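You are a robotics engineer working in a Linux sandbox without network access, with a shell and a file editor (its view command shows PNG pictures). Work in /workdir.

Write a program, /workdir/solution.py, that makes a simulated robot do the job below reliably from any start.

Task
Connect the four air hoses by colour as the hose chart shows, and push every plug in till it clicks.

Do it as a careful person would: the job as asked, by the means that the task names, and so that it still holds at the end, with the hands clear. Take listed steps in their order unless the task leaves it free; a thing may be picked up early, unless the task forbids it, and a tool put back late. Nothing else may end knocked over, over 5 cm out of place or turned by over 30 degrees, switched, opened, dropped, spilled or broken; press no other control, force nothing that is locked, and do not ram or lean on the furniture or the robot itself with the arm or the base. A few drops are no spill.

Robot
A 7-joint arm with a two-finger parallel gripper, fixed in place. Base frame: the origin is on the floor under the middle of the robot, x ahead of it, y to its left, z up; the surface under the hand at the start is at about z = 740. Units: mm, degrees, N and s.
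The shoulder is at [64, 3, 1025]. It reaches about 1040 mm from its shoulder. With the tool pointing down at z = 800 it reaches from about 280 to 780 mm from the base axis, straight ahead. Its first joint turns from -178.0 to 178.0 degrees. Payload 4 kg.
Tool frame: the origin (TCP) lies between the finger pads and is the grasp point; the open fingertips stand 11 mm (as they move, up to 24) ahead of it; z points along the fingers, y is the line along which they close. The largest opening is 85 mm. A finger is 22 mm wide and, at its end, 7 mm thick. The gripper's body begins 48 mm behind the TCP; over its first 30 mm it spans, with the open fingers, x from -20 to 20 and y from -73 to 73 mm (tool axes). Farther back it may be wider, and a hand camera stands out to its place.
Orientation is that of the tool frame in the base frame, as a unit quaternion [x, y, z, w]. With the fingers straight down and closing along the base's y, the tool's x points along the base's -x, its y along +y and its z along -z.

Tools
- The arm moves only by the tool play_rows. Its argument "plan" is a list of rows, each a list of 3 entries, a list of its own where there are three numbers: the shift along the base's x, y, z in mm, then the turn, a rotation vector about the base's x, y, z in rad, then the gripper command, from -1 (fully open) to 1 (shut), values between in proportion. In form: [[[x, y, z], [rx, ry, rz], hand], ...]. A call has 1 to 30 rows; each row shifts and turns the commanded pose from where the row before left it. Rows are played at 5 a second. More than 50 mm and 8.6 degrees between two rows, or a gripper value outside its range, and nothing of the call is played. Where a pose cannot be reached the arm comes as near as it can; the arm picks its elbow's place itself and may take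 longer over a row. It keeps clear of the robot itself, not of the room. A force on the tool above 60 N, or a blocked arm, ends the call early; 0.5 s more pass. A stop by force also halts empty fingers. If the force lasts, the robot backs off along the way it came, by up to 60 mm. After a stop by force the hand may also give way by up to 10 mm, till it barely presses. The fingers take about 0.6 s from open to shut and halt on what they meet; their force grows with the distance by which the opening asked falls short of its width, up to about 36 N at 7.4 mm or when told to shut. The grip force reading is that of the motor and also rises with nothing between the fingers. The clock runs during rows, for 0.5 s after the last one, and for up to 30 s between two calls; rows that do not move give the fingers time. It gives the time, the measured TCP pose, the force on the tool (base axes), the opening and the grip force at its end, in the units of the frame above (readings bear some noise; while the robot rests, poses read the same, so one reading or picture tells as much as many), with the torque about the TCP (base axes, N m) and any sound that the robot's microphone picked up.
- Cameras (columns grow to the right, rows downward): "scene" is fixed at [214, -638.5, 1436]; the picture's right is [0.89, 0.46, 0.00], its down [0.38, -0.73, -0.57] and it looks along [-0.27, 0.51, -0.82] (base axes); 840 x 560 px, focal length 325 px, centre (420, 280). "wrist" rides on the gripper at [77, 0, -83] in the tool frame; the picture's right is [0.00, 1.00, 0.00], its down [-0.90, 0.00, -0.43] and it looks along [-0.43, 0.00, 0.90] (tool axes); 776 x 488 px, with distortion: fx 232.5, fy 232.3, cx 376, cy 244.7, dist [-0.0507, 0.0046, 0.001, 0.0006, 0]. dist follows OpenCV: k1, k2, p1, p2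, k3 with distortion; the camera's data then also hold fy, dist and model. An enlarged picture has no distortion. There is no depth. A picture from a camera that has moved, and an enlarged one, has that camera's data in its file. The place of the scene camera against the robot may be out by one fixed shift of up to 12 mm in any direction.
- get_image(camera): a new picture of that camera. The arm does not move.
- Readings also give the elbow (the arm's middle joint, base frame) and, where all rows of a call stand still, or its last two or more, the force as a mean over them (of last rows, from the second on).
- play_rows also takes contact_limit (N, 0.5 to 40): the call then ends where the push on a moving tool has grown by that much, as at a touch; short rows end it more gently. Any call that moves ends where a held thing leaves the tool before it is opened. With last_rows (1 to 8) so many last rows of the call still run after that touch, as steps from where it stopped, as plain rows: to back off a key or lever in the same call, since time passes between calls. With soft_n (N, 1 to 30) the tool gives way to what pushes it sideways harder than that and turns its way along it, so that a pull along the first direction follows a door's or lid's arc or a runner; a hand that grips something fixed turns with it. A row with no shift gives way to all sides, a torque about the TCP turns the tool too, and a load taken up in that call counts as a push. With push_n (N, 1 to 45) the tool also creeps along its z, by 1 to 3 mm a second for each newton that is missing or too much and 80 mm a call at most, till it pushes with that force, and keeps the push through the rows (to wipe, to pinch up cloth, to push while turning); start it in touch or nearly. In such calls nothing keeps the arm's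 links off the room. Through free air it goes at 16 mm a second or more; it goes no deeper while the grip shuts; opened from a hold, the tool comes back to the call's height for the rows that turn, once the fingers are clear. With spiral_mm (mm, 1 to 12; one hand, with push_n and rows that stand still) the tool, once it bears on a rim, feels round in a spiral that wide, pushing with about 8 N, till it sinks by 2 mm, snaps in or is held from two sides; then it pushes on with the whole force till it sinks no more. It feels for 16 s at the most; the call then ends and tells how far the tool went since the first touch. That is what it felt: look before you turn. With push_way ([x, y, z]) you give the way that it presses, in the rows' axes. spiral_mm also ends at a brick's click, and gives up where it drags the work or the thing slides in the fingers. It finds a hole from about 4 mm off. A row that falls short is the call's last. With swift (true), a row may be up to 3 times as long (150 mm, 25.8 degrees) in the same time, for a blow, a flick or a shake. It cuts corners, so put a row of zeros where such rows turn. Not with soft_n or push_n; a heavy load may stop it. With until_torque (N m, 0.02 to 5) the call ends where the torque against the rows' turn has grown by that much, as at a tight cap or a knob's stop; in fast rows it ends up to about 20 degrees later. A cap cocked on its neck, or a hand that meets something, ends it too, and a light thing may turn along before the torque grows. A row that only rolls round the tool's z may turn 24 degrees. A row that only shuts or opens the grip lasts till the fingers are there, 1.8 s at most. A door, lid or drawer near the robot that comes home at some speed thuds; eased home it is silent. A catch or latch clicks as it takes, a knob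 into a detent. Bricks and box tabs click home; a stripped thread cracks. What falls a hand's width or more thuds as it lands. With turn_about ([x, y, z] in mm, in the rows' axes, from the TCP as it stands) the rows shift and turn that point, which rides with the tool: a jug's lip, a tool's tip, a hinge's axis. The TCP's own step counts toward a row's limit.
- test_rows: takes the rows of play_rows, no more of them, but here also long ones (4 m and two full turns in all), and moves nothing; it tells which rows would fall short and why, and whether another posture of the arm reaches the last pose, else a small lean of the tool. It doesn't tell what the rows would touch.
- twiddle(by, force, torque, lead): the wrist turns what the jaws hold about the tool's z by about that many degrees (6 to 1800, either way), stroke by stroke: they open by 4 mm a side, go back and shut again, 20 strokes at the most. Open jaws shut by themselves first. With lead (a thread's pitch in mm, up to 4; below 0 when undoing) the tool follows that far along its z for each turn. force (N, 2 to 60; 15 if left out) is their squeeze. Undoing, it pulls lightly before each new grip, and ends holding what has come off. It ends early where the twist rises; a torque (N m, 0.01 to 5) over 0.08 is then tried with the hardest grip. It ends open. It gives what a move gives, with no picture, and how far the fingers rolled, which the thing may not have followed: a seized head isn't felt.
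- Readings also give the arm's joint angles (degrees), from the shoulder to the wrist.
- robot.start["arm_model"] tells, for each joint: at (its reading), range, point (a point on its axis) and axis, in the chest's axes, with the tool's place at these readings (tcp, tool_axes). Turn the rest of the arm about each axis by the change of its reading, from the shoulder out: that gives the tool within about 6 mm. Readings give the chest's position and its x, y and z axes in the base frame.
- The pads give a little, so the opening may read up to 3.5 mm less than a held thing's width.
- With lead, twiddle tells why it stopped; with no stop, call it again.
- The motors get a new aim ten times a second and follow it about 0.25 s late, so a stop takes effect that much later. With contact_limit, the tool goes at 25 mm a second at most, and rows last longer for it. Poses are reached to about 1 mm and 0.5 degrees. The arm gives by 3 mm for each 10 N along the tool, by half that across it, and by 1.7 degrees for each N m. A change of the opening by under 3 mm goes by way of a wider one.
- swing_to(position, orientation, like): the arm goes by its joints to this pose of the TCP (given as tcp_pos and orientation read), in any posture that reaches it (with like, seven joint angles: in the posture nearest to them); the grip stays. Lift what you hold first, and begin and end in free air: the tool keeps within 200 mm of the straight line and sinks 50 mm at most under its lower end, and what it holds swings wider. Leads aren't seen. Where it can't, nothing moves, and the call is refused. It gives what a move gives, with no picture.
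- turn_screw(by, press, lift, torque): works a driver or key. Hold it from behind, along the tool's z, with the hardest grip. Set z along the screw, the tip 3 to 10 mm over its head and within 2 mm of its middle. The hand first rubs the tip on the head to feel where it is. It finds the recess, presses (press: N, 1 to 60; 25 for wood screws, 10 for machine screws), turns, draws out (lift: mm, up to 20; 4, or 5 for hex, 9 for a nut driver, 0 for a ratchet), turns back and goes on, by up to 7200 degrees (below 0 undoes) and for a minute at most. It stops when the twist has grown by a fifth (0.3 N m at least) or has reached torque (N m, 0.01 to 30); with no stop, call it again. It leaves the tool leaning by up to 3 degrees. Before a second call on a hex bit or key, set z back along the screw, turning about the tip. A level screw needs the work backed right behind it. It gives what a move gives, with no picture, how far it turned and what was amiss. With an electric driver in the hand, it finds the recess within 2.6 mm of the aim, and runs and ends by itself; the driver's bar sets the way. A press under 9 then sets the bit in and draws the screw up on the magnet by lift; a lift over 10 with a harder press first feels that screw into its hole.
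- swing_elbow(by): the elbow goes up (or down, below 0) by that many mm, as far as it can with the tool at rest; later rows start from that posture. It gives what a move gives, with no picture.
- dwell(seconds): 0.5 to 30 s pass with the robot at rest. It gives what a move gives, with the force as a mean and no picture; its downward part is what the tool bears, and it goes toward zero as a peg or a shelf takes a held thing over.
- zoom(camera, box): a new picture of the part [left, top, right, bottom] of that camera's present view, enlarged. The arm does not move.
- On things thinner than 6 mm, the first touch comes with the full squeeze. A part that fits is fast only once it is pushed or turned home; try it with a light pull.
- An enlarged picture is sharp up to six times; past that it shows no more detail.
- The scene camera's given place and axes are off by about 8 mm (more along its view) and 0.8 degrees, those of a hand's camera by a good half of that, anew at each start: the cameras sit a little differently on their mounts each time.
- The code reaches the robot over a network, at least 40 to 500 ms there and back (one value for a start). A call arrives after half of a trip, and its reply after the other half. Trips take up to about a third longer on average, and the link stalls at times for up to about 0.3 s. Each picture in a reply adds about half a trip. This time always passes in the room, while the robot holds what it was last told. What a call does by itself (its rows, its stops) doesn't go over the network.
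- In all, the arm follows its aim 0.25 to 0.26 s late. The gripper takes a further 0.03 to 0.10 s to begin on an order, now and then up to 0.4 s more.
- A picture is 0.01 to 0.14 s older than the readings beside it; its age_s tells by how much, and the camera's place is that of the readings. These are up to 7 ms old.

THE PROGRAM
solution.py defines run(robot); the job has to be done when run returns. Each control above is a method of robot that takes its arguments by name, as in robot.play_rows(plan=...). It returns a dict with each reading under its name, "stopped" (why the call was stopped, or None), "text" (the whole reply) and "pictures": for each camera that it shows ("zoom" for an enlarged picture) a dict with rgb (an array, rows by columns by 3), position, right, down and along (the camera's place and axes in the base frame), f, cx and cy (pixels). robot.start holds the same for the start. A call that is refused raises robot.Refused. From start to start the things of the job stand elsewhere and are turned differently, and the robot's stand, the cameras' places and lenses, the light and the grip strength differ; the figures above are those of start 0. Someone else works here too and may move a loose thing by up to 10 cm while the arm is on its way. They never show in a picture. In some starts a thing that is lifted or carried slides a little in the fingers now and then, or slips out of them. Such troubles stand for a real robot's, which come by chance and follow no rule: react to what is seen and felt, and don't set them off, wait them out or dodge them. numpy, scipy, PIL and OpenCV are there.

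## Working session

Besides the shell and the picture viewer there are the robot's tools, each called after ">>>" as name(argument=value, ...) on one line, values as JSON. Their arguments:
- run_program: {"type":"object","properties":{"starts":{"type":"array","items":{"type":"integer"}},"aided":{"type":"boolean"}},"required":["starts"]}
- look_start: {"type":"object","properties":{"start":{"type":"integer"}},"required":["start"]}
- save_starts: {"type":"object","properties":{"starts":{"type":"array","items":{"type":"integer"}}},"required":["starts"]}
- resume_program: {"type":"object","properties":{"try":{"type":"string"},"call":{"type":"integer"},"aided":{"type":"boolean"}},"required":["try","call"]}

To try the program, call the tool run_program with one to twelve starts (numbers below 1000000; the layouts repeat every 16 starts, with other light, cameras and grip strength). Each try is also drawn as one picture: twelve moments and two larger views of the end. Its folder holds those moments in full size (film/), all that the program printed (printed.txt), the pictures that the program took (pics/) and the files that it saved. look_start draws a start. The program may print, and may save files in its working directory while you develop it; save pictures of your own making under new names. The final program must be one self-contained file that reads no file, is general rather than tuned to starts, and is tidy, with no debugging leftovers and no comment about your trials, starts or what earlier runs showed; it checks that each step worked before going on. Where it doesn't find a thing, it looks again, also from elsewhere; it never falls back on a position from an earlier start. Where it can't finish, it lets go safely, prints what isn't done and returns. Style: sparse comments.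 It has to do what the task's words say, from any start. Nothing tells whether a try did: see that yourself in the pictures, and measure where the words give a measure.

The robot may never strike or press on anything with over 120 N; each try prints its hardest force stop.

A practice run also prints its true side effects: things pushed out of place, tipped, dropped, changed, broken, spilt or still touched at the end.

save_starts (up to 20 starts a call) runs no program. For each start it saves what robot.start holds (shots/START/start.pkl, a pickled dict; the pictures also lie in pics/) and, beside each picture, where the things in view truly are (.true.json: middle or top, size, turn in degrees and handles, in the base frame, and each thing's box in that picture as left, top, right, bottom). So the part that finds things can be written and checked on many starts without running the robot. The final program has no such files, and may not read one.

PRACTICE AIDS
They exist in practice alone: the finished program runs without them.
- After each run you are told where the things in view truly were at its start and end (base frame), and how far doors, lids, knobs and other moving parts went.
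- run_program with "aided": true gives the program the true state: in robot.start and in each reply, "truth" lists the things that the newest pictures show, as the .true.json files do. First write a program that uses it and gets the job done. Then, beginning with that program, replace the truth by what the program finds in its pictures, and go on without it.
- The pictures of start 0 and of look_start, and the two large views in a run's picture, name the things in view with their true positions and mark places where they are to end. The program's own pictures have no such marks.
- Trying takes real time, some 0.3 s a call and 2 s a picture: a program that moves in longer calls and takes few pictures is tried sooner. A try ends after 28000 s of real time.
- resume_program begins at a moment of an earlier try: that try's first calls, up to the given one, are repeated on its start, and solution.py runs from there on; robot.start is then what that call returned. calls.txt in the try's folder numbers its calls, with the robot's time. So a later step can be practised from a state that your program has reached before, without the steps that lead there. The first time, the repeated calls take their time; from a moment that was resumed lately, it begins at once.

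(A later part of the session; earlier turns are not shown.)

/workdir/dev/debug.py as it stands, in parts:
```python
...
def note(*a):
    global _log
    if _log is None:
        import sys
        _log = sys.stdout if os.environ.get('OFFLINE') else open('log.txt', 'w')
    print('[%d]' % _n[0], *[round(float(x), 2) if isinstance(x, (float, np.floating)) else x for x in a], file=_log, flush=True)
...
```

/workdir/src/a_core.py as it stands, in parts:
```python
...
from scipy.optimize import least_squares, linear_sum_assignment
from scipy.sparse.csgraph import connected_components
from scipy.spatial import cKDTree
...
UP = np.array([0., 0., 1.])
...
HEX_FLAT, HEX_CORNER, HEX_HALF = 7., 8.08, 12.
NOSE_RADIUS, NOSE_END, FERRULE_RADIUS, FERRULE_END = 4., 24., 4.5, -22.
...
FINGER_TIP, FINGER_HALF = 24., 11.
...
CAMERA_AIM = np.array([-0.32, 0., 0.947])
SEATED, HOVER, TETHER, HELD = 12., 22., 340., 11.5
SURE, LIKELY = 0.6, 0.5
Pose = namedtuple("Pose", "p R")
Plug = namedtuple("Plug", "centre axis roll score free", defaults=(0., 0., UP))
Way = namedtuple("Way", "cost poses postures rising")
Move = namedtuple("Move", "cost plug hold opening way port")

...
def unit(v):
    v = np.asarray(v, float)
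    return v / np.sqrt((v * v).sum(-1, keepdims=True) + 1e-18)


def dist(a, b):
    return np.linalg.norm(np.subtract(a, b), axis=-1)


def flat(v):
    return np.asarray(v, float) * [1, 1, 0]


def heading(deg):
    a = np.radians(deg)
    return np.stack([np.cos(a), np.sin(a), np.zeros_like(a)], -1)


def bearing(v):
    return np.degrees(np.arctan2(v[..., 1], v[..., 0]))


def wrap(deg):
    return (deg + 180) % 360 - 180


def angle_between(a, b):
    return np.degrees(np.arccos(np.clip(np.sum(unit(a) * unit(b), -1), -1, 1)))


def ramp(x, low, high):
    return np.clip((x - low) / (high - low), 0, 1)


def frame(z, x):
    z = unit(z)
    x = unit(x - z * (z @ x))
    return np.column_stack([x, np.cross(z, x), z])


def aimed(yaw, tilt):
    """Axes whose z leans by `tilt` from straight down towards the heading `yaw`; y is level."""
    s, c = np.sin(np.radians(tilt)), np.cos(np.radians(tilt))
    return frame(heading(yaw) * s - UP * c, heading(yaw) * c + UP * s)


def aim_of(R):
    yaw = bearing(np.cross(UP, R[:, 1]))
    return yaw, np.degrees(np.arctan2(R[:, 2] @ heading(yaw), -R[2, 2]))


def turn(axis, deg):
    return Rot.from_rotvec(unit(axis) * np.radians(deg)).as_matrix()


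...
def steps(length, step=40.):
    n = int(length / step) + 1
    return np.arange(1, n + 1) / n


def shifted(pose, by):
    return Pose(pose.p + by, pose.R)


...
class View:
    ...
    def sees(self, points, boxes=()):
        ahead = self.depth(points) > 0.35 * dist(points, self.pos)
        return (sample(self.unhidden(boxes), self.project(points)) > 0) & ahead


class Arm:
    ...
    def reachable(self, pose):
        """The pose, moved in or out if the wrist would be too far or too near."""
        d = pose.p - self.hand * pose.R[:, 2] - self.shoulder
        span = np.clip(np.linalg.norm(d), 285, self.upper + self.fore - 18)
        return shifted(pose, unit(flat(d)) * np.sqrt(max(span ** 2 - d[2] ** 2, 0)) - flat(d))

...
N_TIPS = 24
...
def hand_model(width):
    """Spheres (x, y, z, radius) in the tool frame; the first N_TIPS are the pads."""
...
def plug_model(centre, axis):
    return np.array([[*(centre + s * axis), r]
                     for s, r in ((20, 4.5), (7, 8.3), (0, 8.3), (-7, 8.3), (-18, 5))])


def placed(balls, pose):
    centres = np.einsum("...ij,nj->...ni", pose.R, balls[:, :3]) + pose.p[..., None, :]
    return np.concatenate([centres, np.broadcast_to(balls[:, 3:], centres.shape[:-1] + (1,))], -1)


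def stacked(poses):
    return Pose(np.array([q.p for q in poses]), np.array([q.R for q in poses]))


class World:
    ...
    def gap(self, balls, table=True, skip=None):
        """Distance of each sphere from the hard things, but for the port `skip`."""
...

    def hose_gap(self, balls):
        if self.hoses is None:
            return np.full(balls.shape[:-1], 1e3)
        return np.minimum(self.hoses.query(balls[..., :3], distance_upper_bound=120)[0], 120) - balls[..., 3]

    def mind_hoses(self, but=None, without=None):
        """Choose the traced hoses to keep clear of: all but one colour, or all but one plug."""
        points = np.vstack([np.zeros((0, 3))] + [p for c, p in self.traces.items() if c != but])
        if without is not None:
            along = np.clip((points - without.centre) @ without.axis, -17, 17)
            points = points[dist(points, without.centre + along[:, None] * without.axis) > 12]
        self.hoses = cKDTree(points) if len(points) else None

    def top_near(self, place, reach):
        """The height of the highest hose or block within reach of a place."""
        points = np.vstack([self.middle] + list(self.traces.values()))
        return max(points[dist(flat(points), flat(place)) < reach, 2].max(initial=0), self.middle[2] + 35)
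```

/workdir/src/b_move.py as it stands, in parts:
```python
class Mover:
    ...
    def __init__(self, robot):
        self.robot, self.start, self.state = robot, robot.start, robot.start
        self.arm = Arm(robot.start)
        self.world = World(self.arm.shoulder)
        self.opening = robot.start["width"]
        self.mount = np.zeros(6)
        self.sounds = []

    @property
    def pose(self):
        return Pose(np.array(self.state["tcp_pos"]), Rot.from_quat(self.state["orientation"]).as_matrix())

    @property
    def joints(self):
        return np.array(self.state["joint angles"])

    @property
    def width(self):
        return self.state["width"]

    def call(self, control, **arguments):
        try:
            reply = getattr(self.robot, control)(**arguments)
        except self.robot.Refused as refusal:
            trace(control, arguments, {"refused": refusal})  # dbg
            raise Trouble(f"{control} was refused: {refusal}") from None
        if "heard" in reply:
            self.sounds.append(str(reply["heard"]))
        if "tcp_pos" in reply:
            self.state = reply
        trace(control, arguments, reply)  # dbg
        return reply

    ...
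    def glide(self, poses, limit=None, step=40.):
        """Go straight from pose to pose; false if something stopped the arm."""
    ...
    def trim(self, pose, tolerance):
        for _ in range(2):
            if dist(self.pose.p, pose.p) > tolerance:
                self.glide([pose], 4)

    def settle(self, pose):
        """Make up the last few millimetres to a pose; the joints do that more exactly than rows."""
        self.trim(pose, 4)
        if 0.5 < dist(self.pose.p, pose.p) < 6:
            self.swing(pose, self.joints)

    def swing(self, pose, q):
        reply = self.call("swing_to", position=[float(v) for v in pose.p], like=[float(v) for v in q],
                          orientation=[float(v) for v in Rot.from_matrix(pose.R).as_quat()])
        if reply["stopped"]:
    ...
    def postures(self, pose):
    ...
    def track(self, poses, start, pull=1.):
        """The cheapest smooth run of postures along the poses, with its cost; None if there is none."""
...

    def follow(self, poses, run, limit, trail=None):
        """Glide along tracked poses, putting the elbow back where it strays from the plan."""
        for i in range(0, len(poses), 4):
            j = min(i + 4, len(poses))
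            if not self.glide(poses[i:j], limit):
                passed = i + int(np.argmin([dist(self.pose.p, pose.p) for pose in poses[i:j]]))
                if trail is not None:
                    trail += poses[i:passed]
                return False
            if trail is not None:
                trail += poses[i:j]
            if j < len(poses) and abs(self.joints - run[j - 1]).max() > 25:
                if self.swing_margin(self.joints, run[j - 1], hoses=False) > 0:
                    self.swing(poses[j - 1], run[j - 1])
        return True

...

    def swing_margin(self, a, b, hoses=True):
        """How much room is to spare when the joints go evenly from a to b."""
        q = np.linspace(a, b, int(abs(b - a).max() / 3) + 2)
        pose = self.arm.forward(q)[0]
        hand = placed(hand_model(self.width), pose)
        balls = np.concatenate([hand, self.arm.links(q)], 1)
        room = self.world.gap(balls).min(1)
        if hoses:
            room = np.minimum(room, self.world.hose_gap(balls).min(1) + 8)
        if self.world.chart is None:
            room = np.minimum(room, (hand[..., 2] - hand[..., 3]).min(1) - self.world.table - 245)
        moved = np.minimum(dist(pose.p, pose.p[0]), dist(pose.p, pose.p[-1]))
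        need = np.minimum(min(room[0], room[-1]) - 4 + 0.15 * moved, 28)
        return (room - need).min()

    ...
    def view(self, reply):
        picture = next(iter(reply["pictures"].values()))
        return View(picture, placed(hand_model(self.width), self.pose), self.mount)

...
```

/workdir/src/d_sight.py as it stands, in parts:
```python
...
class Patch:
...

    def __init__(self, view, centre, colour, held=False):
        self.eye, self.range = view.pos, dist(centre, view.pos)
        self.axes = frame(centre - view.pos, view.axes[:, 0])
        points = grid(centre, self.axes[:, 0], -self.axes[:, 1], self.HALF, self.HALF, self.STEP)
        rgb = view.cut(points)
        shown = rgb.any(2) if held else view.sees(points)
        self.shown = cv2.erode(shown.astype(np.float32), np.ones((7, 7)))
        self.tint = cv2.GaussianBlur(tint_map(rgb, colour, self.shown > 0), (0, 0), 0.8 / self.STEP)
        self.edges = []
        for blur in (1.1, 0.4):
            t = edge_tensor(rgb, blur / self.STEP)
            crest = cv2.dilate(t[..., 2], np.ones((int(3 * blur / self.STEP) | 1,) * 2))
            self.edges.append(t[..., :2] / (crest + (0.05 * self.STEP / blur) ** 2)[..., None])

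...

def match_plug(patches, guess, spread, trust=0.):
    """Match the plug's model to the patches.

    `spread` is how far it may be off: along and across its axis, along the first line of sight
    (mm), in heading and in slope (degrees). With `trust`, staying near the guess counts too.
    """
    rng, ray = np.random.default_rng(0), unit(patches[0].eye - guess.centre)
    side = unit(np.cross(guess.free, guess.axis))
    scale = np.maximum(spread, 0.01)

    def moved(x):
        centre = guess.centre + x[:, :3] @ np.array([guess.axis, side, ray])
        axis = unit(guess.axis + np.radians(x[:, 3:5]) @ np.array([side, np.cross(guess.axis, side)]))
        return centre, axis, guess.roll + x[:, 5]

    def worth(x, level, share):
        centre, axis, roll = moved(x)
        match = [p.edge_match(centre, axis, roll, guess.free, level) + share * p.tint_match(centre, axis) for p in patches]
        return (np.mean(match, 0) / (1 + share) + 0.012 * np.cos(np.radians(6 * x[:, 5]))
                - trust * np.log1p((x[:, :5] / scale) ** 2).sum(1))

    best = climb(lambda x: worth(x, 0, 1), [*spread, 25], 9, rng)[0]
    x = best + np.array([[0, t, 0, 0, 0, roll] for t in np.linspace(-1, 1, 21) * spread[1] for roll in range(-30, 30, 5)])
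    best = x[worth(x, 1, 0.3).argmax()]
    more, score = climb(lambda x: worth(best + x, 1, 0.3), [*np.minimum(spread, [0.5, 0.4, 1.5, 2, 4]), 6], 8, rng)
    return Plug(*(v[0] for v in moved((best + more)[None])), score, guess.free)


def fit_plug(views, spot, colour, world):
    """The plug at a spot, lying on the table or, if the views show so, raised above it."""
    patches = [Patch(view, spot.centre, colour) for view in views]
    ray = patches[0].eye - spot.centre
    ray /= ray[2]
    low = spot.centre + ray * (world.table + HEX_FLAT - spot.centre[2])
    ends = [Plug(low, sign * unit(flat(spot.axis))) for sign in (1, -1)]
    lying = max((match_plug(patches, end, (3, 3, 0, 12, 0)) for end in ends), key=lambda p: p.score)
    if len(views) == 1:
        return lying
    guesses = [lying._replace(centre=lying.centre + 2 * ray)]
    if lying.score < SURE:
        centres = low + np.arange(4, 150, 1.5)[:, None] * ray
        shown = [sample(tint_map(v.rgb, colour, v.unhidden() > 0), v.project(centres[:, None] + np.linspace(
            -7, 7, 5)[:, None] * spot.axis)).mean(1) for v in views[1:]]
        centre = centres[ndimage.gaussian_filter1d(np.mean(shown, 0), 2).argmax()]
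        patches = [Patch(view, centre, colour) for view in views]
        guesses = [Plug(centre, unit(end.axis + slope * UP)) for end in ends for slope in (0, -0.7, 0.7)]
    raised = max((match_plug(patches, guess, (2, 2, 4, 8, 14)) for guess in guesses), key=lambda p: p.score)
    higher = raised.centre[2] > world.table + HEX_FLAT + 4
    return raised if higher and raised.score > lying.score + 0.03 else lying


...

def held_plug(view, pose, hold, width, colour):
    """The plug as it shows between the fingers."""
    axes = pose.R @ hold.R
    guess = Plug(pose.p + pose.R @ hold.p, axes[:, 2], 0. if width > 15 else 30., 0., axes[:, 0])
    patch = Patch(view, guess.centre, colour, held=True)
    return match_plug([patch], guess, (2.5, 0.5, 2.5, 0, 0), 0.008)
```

View /workdir/dev/t.png

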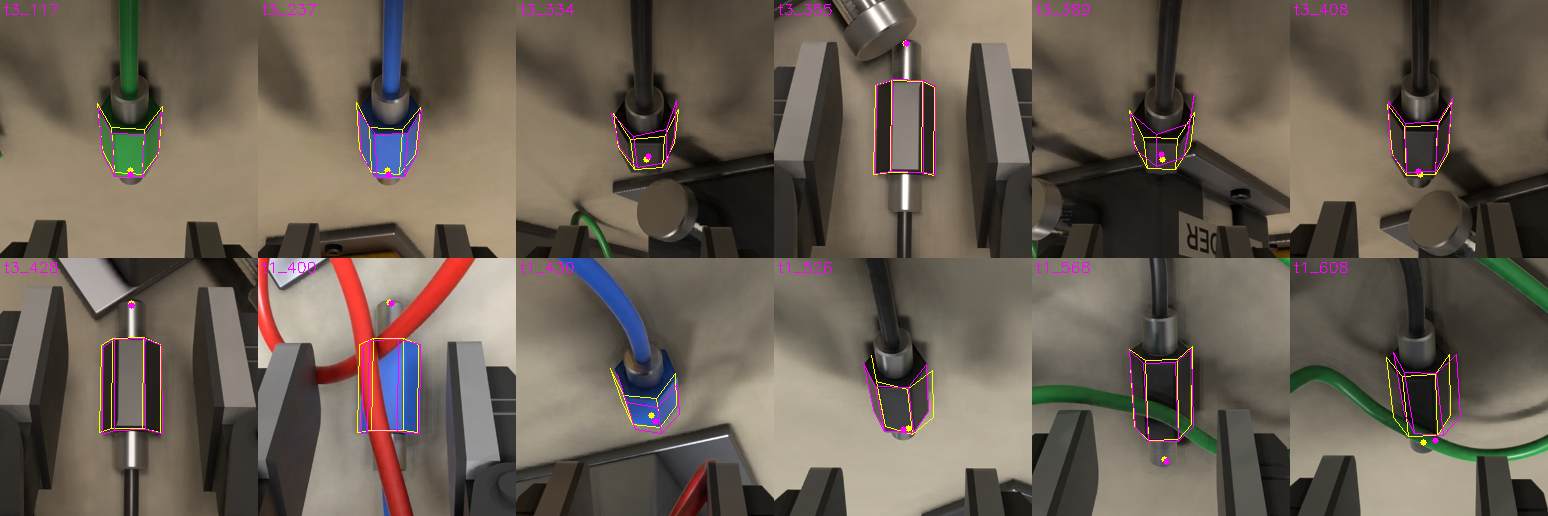

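```bash
cd /workdir && cp -r src dev/src_013 && python3 - <<'E'
import re
def sub(f,a,b,n=1):
    s=open(f).read(); assert a in s,(f,a); open(f,'w').write(s.replace(a,b,n))
A='src/a_core.py'
sub(A,'from scipy.sparse.csgraph import connected_components','from scipy.sparse.csgraph import connected_components, dijkstra')
sub(A,'SEATED, HOVER, TETHER, HELD = 12., 22., 340., 11.5','SEATED, HOVER, TETHER, ARCH = 12., 22., 340., 225.\nPLUG_HELD, HOSE_HELD = 11.5, 0.9')
sub(A,'''Plug = namedtuple("Plug", "centre axis roll score free", defaults=(0., 0., UP))
Way = namedtuple("Way", "cost poses postures rising")
Move = namedtuple("Move", "cost plug hold opening way port")''','''# With a `lead`, it stands for a place on the hose that many mm behind the plug.
Plug = namedtuple("Plug", "centre axis roll score free lead", defaults=(0., 0., UP, 0.))
Way = namedtuple("Way", "cost poses postures rising")
Move = namedtuple("Move", "cost plug hold opening end easy port way", defaults=(None, None))''')
sub(A,'''    def hose_gap(self, balls):''','''    def room_at(self, point):
        return float(self.gap(np.r_[point, 0], table=False))

    def outward(self, place):
        return self.right * (1 if (place - self.middle) @ self.right > 0 else -1)

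    def anchor(self, colour):
        """Where the hose leaves its seated plug, if it has one."""
        tops = [self.ports[name] + (SEATED - FERRULE_END) * UP for name, c in self.seated.items() if c == colour]
        return tops[0] if tops else None

    def hose_gap(self, balls):''')
D='src/d_sight.py'
s=open(D).read()
s=s[:s.index('def held_plug')]+'''def hose_line(points, start):
    """The course of a traced hose from one of its ends, in steps of 5 mm."""
    nodes = np.vstack([start, np.unique(np.round(points / 4), axis=0) * 4])
    hops = dist(nodes[:, None], nodes)
    cost, before = dijkstra(hops * (1 + hops / 12) * (hops < 75), indices=0, return_predecessors=True)
    length, shown = np.zeros(len(nodes)), np.zeros(len(nodes))
    for i in np.argsort(cost)[1:np.isfinite(cost).sum()]:
        hop = hops[i, before[i]]
        length[i], shown[i] = length[before[i]] + hop, shown[before[i]] + min(hop, 20 - 0.5 * hop)
    path = [int(np.argmax(shown * (length < 520)))]
    while path[-1]:
        path.append(before[path[-1]])
    marks = np.arange(0, length[path[0]] + 1, 5.)
    line = np.column_stack([np.interp(marks, length[path[::-1]], x) for x in nodes[path[::-1]].T])
    return ndimage.gaussian_filter1d(line, 1.2, axis=0, mode="nearest")


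def hose_holds(line, points, table):
    """Places to take hold of a hose whose line begins at its loose plug."""
    holds = []
    for i in (5, 8, 12, 16, 21, 27, 33):
        if i + 3 < len(line) and np.sum(dist(points, line[i]) < 7) >= 4:
            axis = unit(line[i - 3] - line[i + 3])
            if line[i, 2] < table + 9:
                axis = unit(flat(axis))
            if abs(axis[2]) < 0.8:
                centre = np.r_[line[i, :2], max(line[i, 2] - 6, table + 6.5)]
                holds.append(Plug(centre, axis, lead=5. * i - FERRULE_END))
    return holds
'''
s=s.replace('''    guesses = [lying._replace(centre=lying.centre + 2 * ray)]
    if lying.score < SURE:
''','''    tries = [(patches, lying._replace(centre=lying.centre + 2 * ray))]
    if lying.score < SURE:
        tries += [(patches, Plug(lying.centre + 6 * ray, unit(sign * lying.axis - 0.35 * UP))) for sign in (1, -1)]
''').replace('''        guesses = [Plug(centre, unit(end.axis + slope * UP)) for end in ends for slope in (0, -0.7, 0.7)]
    raised = max((match_plug(patches, guess, (2, 2, 4, 8, 14)) for guess in guesses), key=lambda p: p.score)
    higher = raised.centre[2] > world.table + HEX_FLAT + 4
''','''        tries += [(patches, Plug(centre, unit(end.axis + slope * UP))) for end in ends for slope in (0, -0.7, 0.7)]
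    raised = max((match_plug(*args, (2, 2, 4, 8, 14)) for args in tries), key=lambda p: p.score)
    higher = raised.centre[2] > world.table + HEX_FLAT + (4 if lying.score >= SURE else 1.5)
''').replace('''    def __init__(self, view, centre, colour, held=False):''','''    def __init__(self, view, centre, colour):''').replace('''        shown = rgb.any(2) if held else view.sees(points)
        self.shown = cv2.erode(shown.astype(np.float32), np.ones((7, 7)))''','''        self.shown = cv2.erode(view.sees(points).astype(np.float32), np.ones((7, 7)))''')
s=s.replace('''def match_plug(patches, guess, spread, trust=0.):''','''def match_plug(patches, guess, spread):''').replace('''in heading and in slope (degrees). With `trust`, staying near the guess counts too.''','in heading and in slope (degrees).').replace('''    scale = np.maximum(spread, 0.01)
''','').replace('''        return (np.mean(match, 0) / (1 + share) + 0.012 * np.cos(np.radians(6 * x[:, 5]))
                - trust * np.log1p((x[:, :5] / scale) ** 2).sum(1))''','''        return np.mean(match, 0) / (1 + share) + 0.012 * np.cos(np.radians(6 * x[:, 5]))''')
open(D,'w').write(s)

B='src/b_move.py'
sub(B,'''    def call(self, control''','''    @property
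    def force(self):
        return np.array(self.state["contact_force"])

    def call(self, control''')
sub(B,'''        if 0.5 < dist(self.pose.p, pose.p) < 6:
            self.swing(pose, self.joints)
''','''        if 0.5 < dist(self.pose.p, pose.p) < 6:
            try:
                self.swing(pose, self.joints)
            except Trouble:
                self.trim(pose, 1.5)
''')
s=open(B).read()
a,b=s.index('    def follow('),s.index('    def swing_margin')
s=s[:a]+'''    def follow(self, poses, run, tries=1):
        """Glide along tracked poses, putting the elbow back where it strays; returns how many were passed.

        After a touch it goes on, up to `tries` times in all, unless something keeps pulling.
        """
        done = 0
        while done < len(poses) and tries:
            part = poses[done:done + 4]
            if self.glide(part, 4):
                done += len(part)
                if run and done < len(poses) and abs(self.joints - run[done - 1]).max() > 25:
                    self.mend_posture(part[-1], run[done - 1])
            else:
                note("stopped", self.state["stopped"], self.force, self.width)  # dbg
                done += int(np.argmin([dist(self.pose.p, pose.p) for pose in part]))
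                tries -= 1
                if np.linalg.norm(self.force) > 3 or self.width < 0.5:
                    break
        return done

    def mend_posture(self, pose, q):
        if self.swing_margin(self.joints, q, hoses=False) > 0:
            try:
                self.swing(pose, q)
            except Trouble:
                pass

    def pursue(self, poses, tries):
        """Follow poses for which no postures were planned; true if the last is reached."""
        run = self.track(poses, self.joints, 6)
        return self.follow(poses, run and run[0], tries) == len(poses)

'''+s[b:]
open(B,'w').write(s)
E
cat > src/e_plan.py <<'E'


def holding(lean, flip, back):
    """A plug in the tool frame: its middle and axes (free side, across, nose).

    With `lean` 0 the fingers come square to its axis; with 55 they come from over its tail.
    `flip` says on which side the camera is, `back` how much nearer to the tail they grip.
    """
    s, c = np.sin(np.radians(lean)), np.cos(np.radians(lean))
    nose, free = np.array([flip * c, 0, s]), np.array([flip * s, 0, -c])
    depth = FINGER_TIP * c + FINGER_HALF * abs(s) - 6
    return Pose((16 * s + back) * nose - depth * free, frame(nose, free))


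def tool_for(hold, centre, axes):
    R = axes @ hold.R.T
    return Pose(centre - R @ hold.p, R)


def axes_of(plug):
    return frame(plug.axis, plug.free)


class Planner:
    """Chooses grips and ways; costs are about 1 for each thing that is a bit awkward."""

    # A plug for a port is gripped so far back that the fingers clear the port's rim.
    GRIPS = [(lean, flip, back) for lean, back in ((55, 0), (45, 2.5), (35, 4.5), (22, 4), (10, 3.5))
             for flip in (1, -1)]
    LOOSE_GRIPS = list(itertools.product((50, 30, 0, -25, -45), (1, -1), (0, 6, -4)))
    HOSE_GRIPS = list(itertools.product((0, 25, -25), (1, -1), (0,)))

    def __init__(self, mover):
        self.mover, self.world, self.failed = mover, mover.world, []

    def crowding(self, balls):
        """How deep the spheres press into hoses."""
        depth = np.maximum(6 - self.world.hose_gap(balls), 0)
        return np.sqrt(depth.max()) * 0.5 + depth.max(-1).mean() / 12

    def awkwardness(self, *poses):
        return np.mean([self.mover.postures(pose)[1].min(initial=np.inf) for pose in poses])

    def pick_cost(self, hold, opening, plug):
        world, pose = self.world, tool_for(hold, plug.centre, axes_of(plug))
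        way = placed(hand_model(opening), pose) + np.outer([0, 15, 35, 70], [0, 0, 1, 0])[:, None]
        slack = 0 if plug.lead else np.clip(HEX_FLAT + 1 - world.room_at(plug.centre), 0, 4)
        room, height = world.gap(way, table=False) + slack, way[..., 2] - way[..., 3] - world.table
        pads, rest = room[:, :N_TIPS].min(), min(room[:, N_TIPS:].min(), height[:, N_TIPS:].min())
        if pads < 0.5 or rest < 2.5 or height.min() < -1.5:
            return np.inf
        closing = np.array([placed(hand_model(w)[:N_TIPS], pose) for w in np.linspace(8, opening, 4)])
        pinch = 7 * ramp(world.hose_gap(closing).min(), 4, 1)
        tight = 2 * ramp(pads, 4, 0.5) + 2 * ramp(rest, 8, 2.5)
        return pinch + tight + self.crowding(way[:, N_TIPS:]) + self.awkwardness(pose, shifted(pose, 30 * UP))

    def picks(self, colour, plug, grips):
        """(cost, hold, opening) for each of the grips in which the plug can be taken."""
        self.world.mind_hoses(colour, plug)
        found = {}
        for grip in grips:
            hold = holding(*grip)
            cost, opening = min((self.pick_cost(hold, w, plug) + (28 - w) / 6, w) for w in (28, 22))
            cost += sum(1.5 + 3 * (angle_between(nose, hold.R[:, 2]) < 15)
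                        for centre, nose in self.failed if dist(centre, plug.centre) < 15)
            if np.isfinite(cost):
                found[grip] = cost, hold, opening
        return found

    def seat(self, hold, name, yaw):
        return tool_for(hold, self.world.ports[name] + SEATED * UP, aimed(yaw, 0))

    def seat_cost(self, hold, name, yaw):
        pose = self.seat(hold, name, yaw)
        way = [shifted(pose, by) for by in (0, 25 * UP, 55 * UP, -20 * pose.R[:, 2], -40 * pose.R[:, 2])]
        hand = placed(hand_model(26), stacked(way))
        room = self.world.gap(hand, skip=name).min()
        if room < 6:
            return np.inf
        return 2 * ramp(room, 13, 6) + self.crowding(hand) + self.awkwardness(way[0], way[2], way[4])

    def seats(self, colour, name):
        """For each grip, (cost, yaw) of the ways to put a plug into a port."""
        self.world.mind_hoses(colour)
        found = {}
        for grip in self.GRIPS:
            costs = [(self.seat_cost(holding(*grip), name, yaw) + (55 - grip[0]) / 22, yaw)
                     for yaw in np.arange(0, 360, 10.)]
            found[grip] = sorted(c for c in costs if np.isfinite(c[0]))
        return found

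    def way_up(self, pose, height, upright, first):
        """Poses that lead out by `first` and up to a height, with the tool turning upright or not."""
        (yaw, tilt), low = aim_of(pose.R), pose.p + first
        rise = max(height - low[2], 10)
        return [Pose(low, pose.R)] + [
            self.mover.arm.reachable(Pose(low + UP * rise * t, aimed(yaw, tilt * (1 - upright * t))))
            for t in steps(max(rise, 3 * abs(tilt) * upright))]

    def way_across(self, a, b, swing):
        (yaw, tilt), more = aim_of(a.R), aim_of(b.R)[1] - aim_of(a.R)[1]
        return [self.mover.arm.reachable(Pose(a.p + (b.p - a.p) * t, aimed(yaw + swing * t, tilt + more * t)))
                for t in steps(max(dist(a.p, b.p), 3 * (abs(swing) + abs(more))))]

    def carry(self, colour, move, worst):
        """The best Way for a move that costs less than `worst`, or None."""
        world, plug, end, best = self.world, move.plug, move.end, None
        world.mind_hoses(colour)
        anchor, start = world.anchor(colour), tool_for(move.hold, plug.centre, axes_of(plug))
        model = np.vstack([hand_model(16), plug_model(move.hold.p, move.hold.R[:, 2])])
        # A nose that may lie under something is drawn back first.
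        back = -15 * plug.axis * (not plug.lead and world.room_at(plug.centre + NOSE_END * plug.axis) < 6)
        extra = wrap(aim_of(end.R)[0] - aim_of(start.R)[0] - move.easy)
        extras = [extra] + [extra - 360 * np.sign(extra)] * int(abs(extra) > 90)
        aside = (end.R @ move.hold.R)[:, 0] * 60 - 18 * UP
        variants = [(rise / 150 + abs(x) / 100 + 0.1 * (1 - a + b) + 0.5 * side, rise, x + move.easy, a, b, side)
                    for rise, x, a, b, side in itertools.product(
                        (100, 135, 175, 220) if move.port else (30, 70, 120, 180), extras, (1, 0), (0, 1),
                        (0, 1) if move.port else (0,))]
        for cost, rise, swing, upright_a, upright_b, side in sorted(variants):
            if cost + 0.8 > worst:
                break
            up = self.way_up(start, world.middle[2] + rise, upright_a, 30 * UP + back)
            down = self.way_up(end, world.middle[2] + rise, upright_b, 30 * UP + side * aside)[::-1]
            poses = up + self.way_across(up[-1], down[0], swing) + down[1:] + [shifted(end, 12 * UP)] * side
            balls = placed(model, stacked(poses))
            room = world.gap(balls).min(1)
            if (room < np.minimum(12, min(room[0], room[-1]) - 1)).any():
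                continue
            if anchor is not None:
                stretch = dist(balls[:, -1, :3], anchor)
                if stretch.max() > max(TETHER - plug.lead, stretch[0] + 8):
                    continue
            cost += 2 * self.crowding(balls[len(up) - 1:-1] + [0, 0, 0, 8]) + ramp(room[1:-1].min(), 30, 12)
            poses = [shifted(start, 4 * UP + back), *poses, end]
            run = cost + 0.8 < worst and self.mover.track(poses, self.mover.joints, 0.3)
            if run and cost + run[1] / 4 < worst:
                worst = cost + run[1] / 4
                best = Way(worst, poses, run[0], len(up))
        return best

    def best_move(self, colour, moves):
        best = None
        for k, move in enumerate(sorted(moves, key=lambda m: m.cost)[:40]):
            if best and (move.cost + 1.2 > best.cost or k > 12):
                break
            way = self.carry(colour, move, best.cost - move.cost if best else np.inf)
            if way:
                best = move._replace(cost=move.cost + way.cost, way=way)
        return best

    def easy_swing(self, colour, plug, others, name):
        """The turn about the upright that suits the hose as the plug goes to a port."""
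        anchor, port = self.world.anchor(colour), self.world.ports[name]
        if anchor is not None:
            away = bearing(plug.centre - anchor)
            return wrap(away - bearing(plug.axis)) + wrap(bearing(port - anchor) - away)
        # The hose springs towards its other end, which is to stay clear of the blocks.
        for other in others:
            across = np.cross(UP, plug.axis)
            across *= np.sign(across @ (other.centre - plug.centre))
            return wrap(bearing(self.world.outward(plug.centre)) - bearing(across))
        return 0.

    def direct(self, colour, plugs, name, seats):
        """The best way to take one of the plugs and put it straight into the port, or None."""
        moves = []
        for plug in plugs:
            others = [p for p in plugs if p is not plug]
            easy = self.easy_swing(colour, plug, others, name)
            left = sum(2 * ramp(self.world.room_at(p.centre), 60, 15) for p in others)
            for grip, (cost, hold, opening) in self.picks(colour, plug, self.GRIPS).items():
                ranked = sorted(seats[grip], key=lambda s: s[0] + abs(wrap(s[1] - bearing(plug.axis) - easy)) / 100)
                moves += [Move(cost + more + left + k / 20, plug, hold, opening,
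                               shifted(self.seat(hold, name, yaw), HOVER * UP), easy, name)
                          for k, (more, yaw) in enumerate(ranked[:9:2])]
        return self.best_move(colour, moves)

    def crosses(self, colour, line):
        """Whether a line passes over a hose of another colour that has a loose end."""
        loose = [p for c, p in self.world.traces.items() if c != colour and len(p)
                 and list(self.world.seated.values()).count(c) < 2]
        return bool(loose) and cKDTree(flat(np.vstack(loose))).query(flat(line))[0].min() < 14

    def resting_places(self, colour, plug, seats, apart):
        """(cost, plug) of places beside the blocks from which a plug goes easily into a port."""
        world, places = self.world, []
        world.mind_hoses(colour)
        anchor = world.anchor(colour)
        for u, v in itertools.product((-390, -350, -310, -270, -230, 230, 270, 310, 350, 390), range(-130, 120, 40)):
            centre = flat(world.middle) + world.right * u + world.back * v + UP * (world.table + HEX_FLAT)
            cost = dist(centre, plug.centre) / 150
            if anchor is not None:
                crossing = self.crosses(colour, np.linspace(anchor, centre, 30)[6:])
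                if dist(centre, anchor) > TETHER - 35 or (crossing and apart):
                    continue
                cost += 3 * crossing + 2 * ramp(dist(centre, anchor), 240, 120)
                cost += abs(v - 1.2 * (anchor - world.middle) @ world.back) / 120
            for way in heading(np.arange(0, 360, 30.)):
                around = np.array([[*(centre + s * way), 0] for s in (-60, -30, 0, 30)])
                more = 3 * ramp(world.hose_gap(around).min(), 40, 10)
                more += angle_between(way, flat(plug.axis)) / (60 if anchor is None else 200)
                if anchor is not None:
                    more += angle_between(way, flat(centre - anchor)) / 40
                if world.gap(around, table=False).min() > 25:
                    places.append((cost + more, Plug(centre, way)))
        ease = {grip: ways[0][0] for grip, ways in seats.items() if ways}
        grips, rated = sorted(ease, key=ease.get)[:5], []
        for cost, place in sorted(places, key=lambda p: p[0])[:60]:
            askew = [place._replace(axis=turn(UP, off) @ place.axis) for off in (-12, 12)]
            later = min([ease[grip] + max(self.pick_cost(holding(*grip), 28, p) for p in askew) for grip in grips],
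                        default=0)
            if np.isfinite(later):
                rated.append((cost + later, place))
            if len(rated) >= 20:
                break
        rated.sort(key=lambda p: p[0])
        return [(cost - rated[0][0], place) for cost, place in rated[:8]]

    def shift(self, colour, plugs, seats, apart=False):
        """The best way to lay a plug where it is easier to take, held by itself or by its hose, or None."""
        moves, places = [], None
        for plug in plugs:
            if places is None or not plug.lead:
                places = self.resting_places(colour, plug, seats, apart)
            picks = self.picks(colour, plug, self.HOSE_GRIPS if plug.lead else self.LOOSE_GRIPS)
            picks = [(cost + abs(lean) / 60 + abs(back) / 4 + plug.lead / 50, hold, opening)
                     for (lean, _, back), (cost, hold, opening) in picks.items()]
            self.world.mind_hoses(colour)
            for (cost, hold, opening), (more, place) in itertools.product(
                    sorted(picks, key=lambda p: p[0])[:6], places):
                place = place._replace(centre=place.centre - 0.8 * plug.lead * place.axis)
                more += self.pick_cost(hold, 26, place)
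                if np.isfinite(more):
                    end = tool_for(hold, place.centre + 10 * UP, axes_of(place))
                    moves.append(Move(cost + more, plug, hold, opening, end, 0.))
        return self.best_move(colour, moves)
E
python3 - <<'E'
A='/workdir/src/a_core.py'
s=open(A).read()
a,b=s.index('    def mind_hoses'),s.index('    def top_near')
s=s[:a]+'''    def mind_hoses(self, colour=None, plug=None):
        """Choose the traced hoses to keep clear of: all but one colour, or all but one plug of it."""
        parts = [np.zeros((0, 3))] + [p for c, p in self.traces.items() if c != colour]
        if plug is not None and colour in self.traces:
            own, reach = self.traces[colour], 30 if plug.lead else 17
            along = np.clip((own - plug.centre) @ plug.axis, -reach, reach)
            parts.append(own[dist(own, plug.centre + along[:, None] * plug.axis) > (18 if plug.lead else 12)])
        points = np.vstack(parts)
        self.hoses = cKDTree(points) if len(points) else None

'''+s[b:]
open(A,'w').write(s)
E
```

```text
(no output)
```

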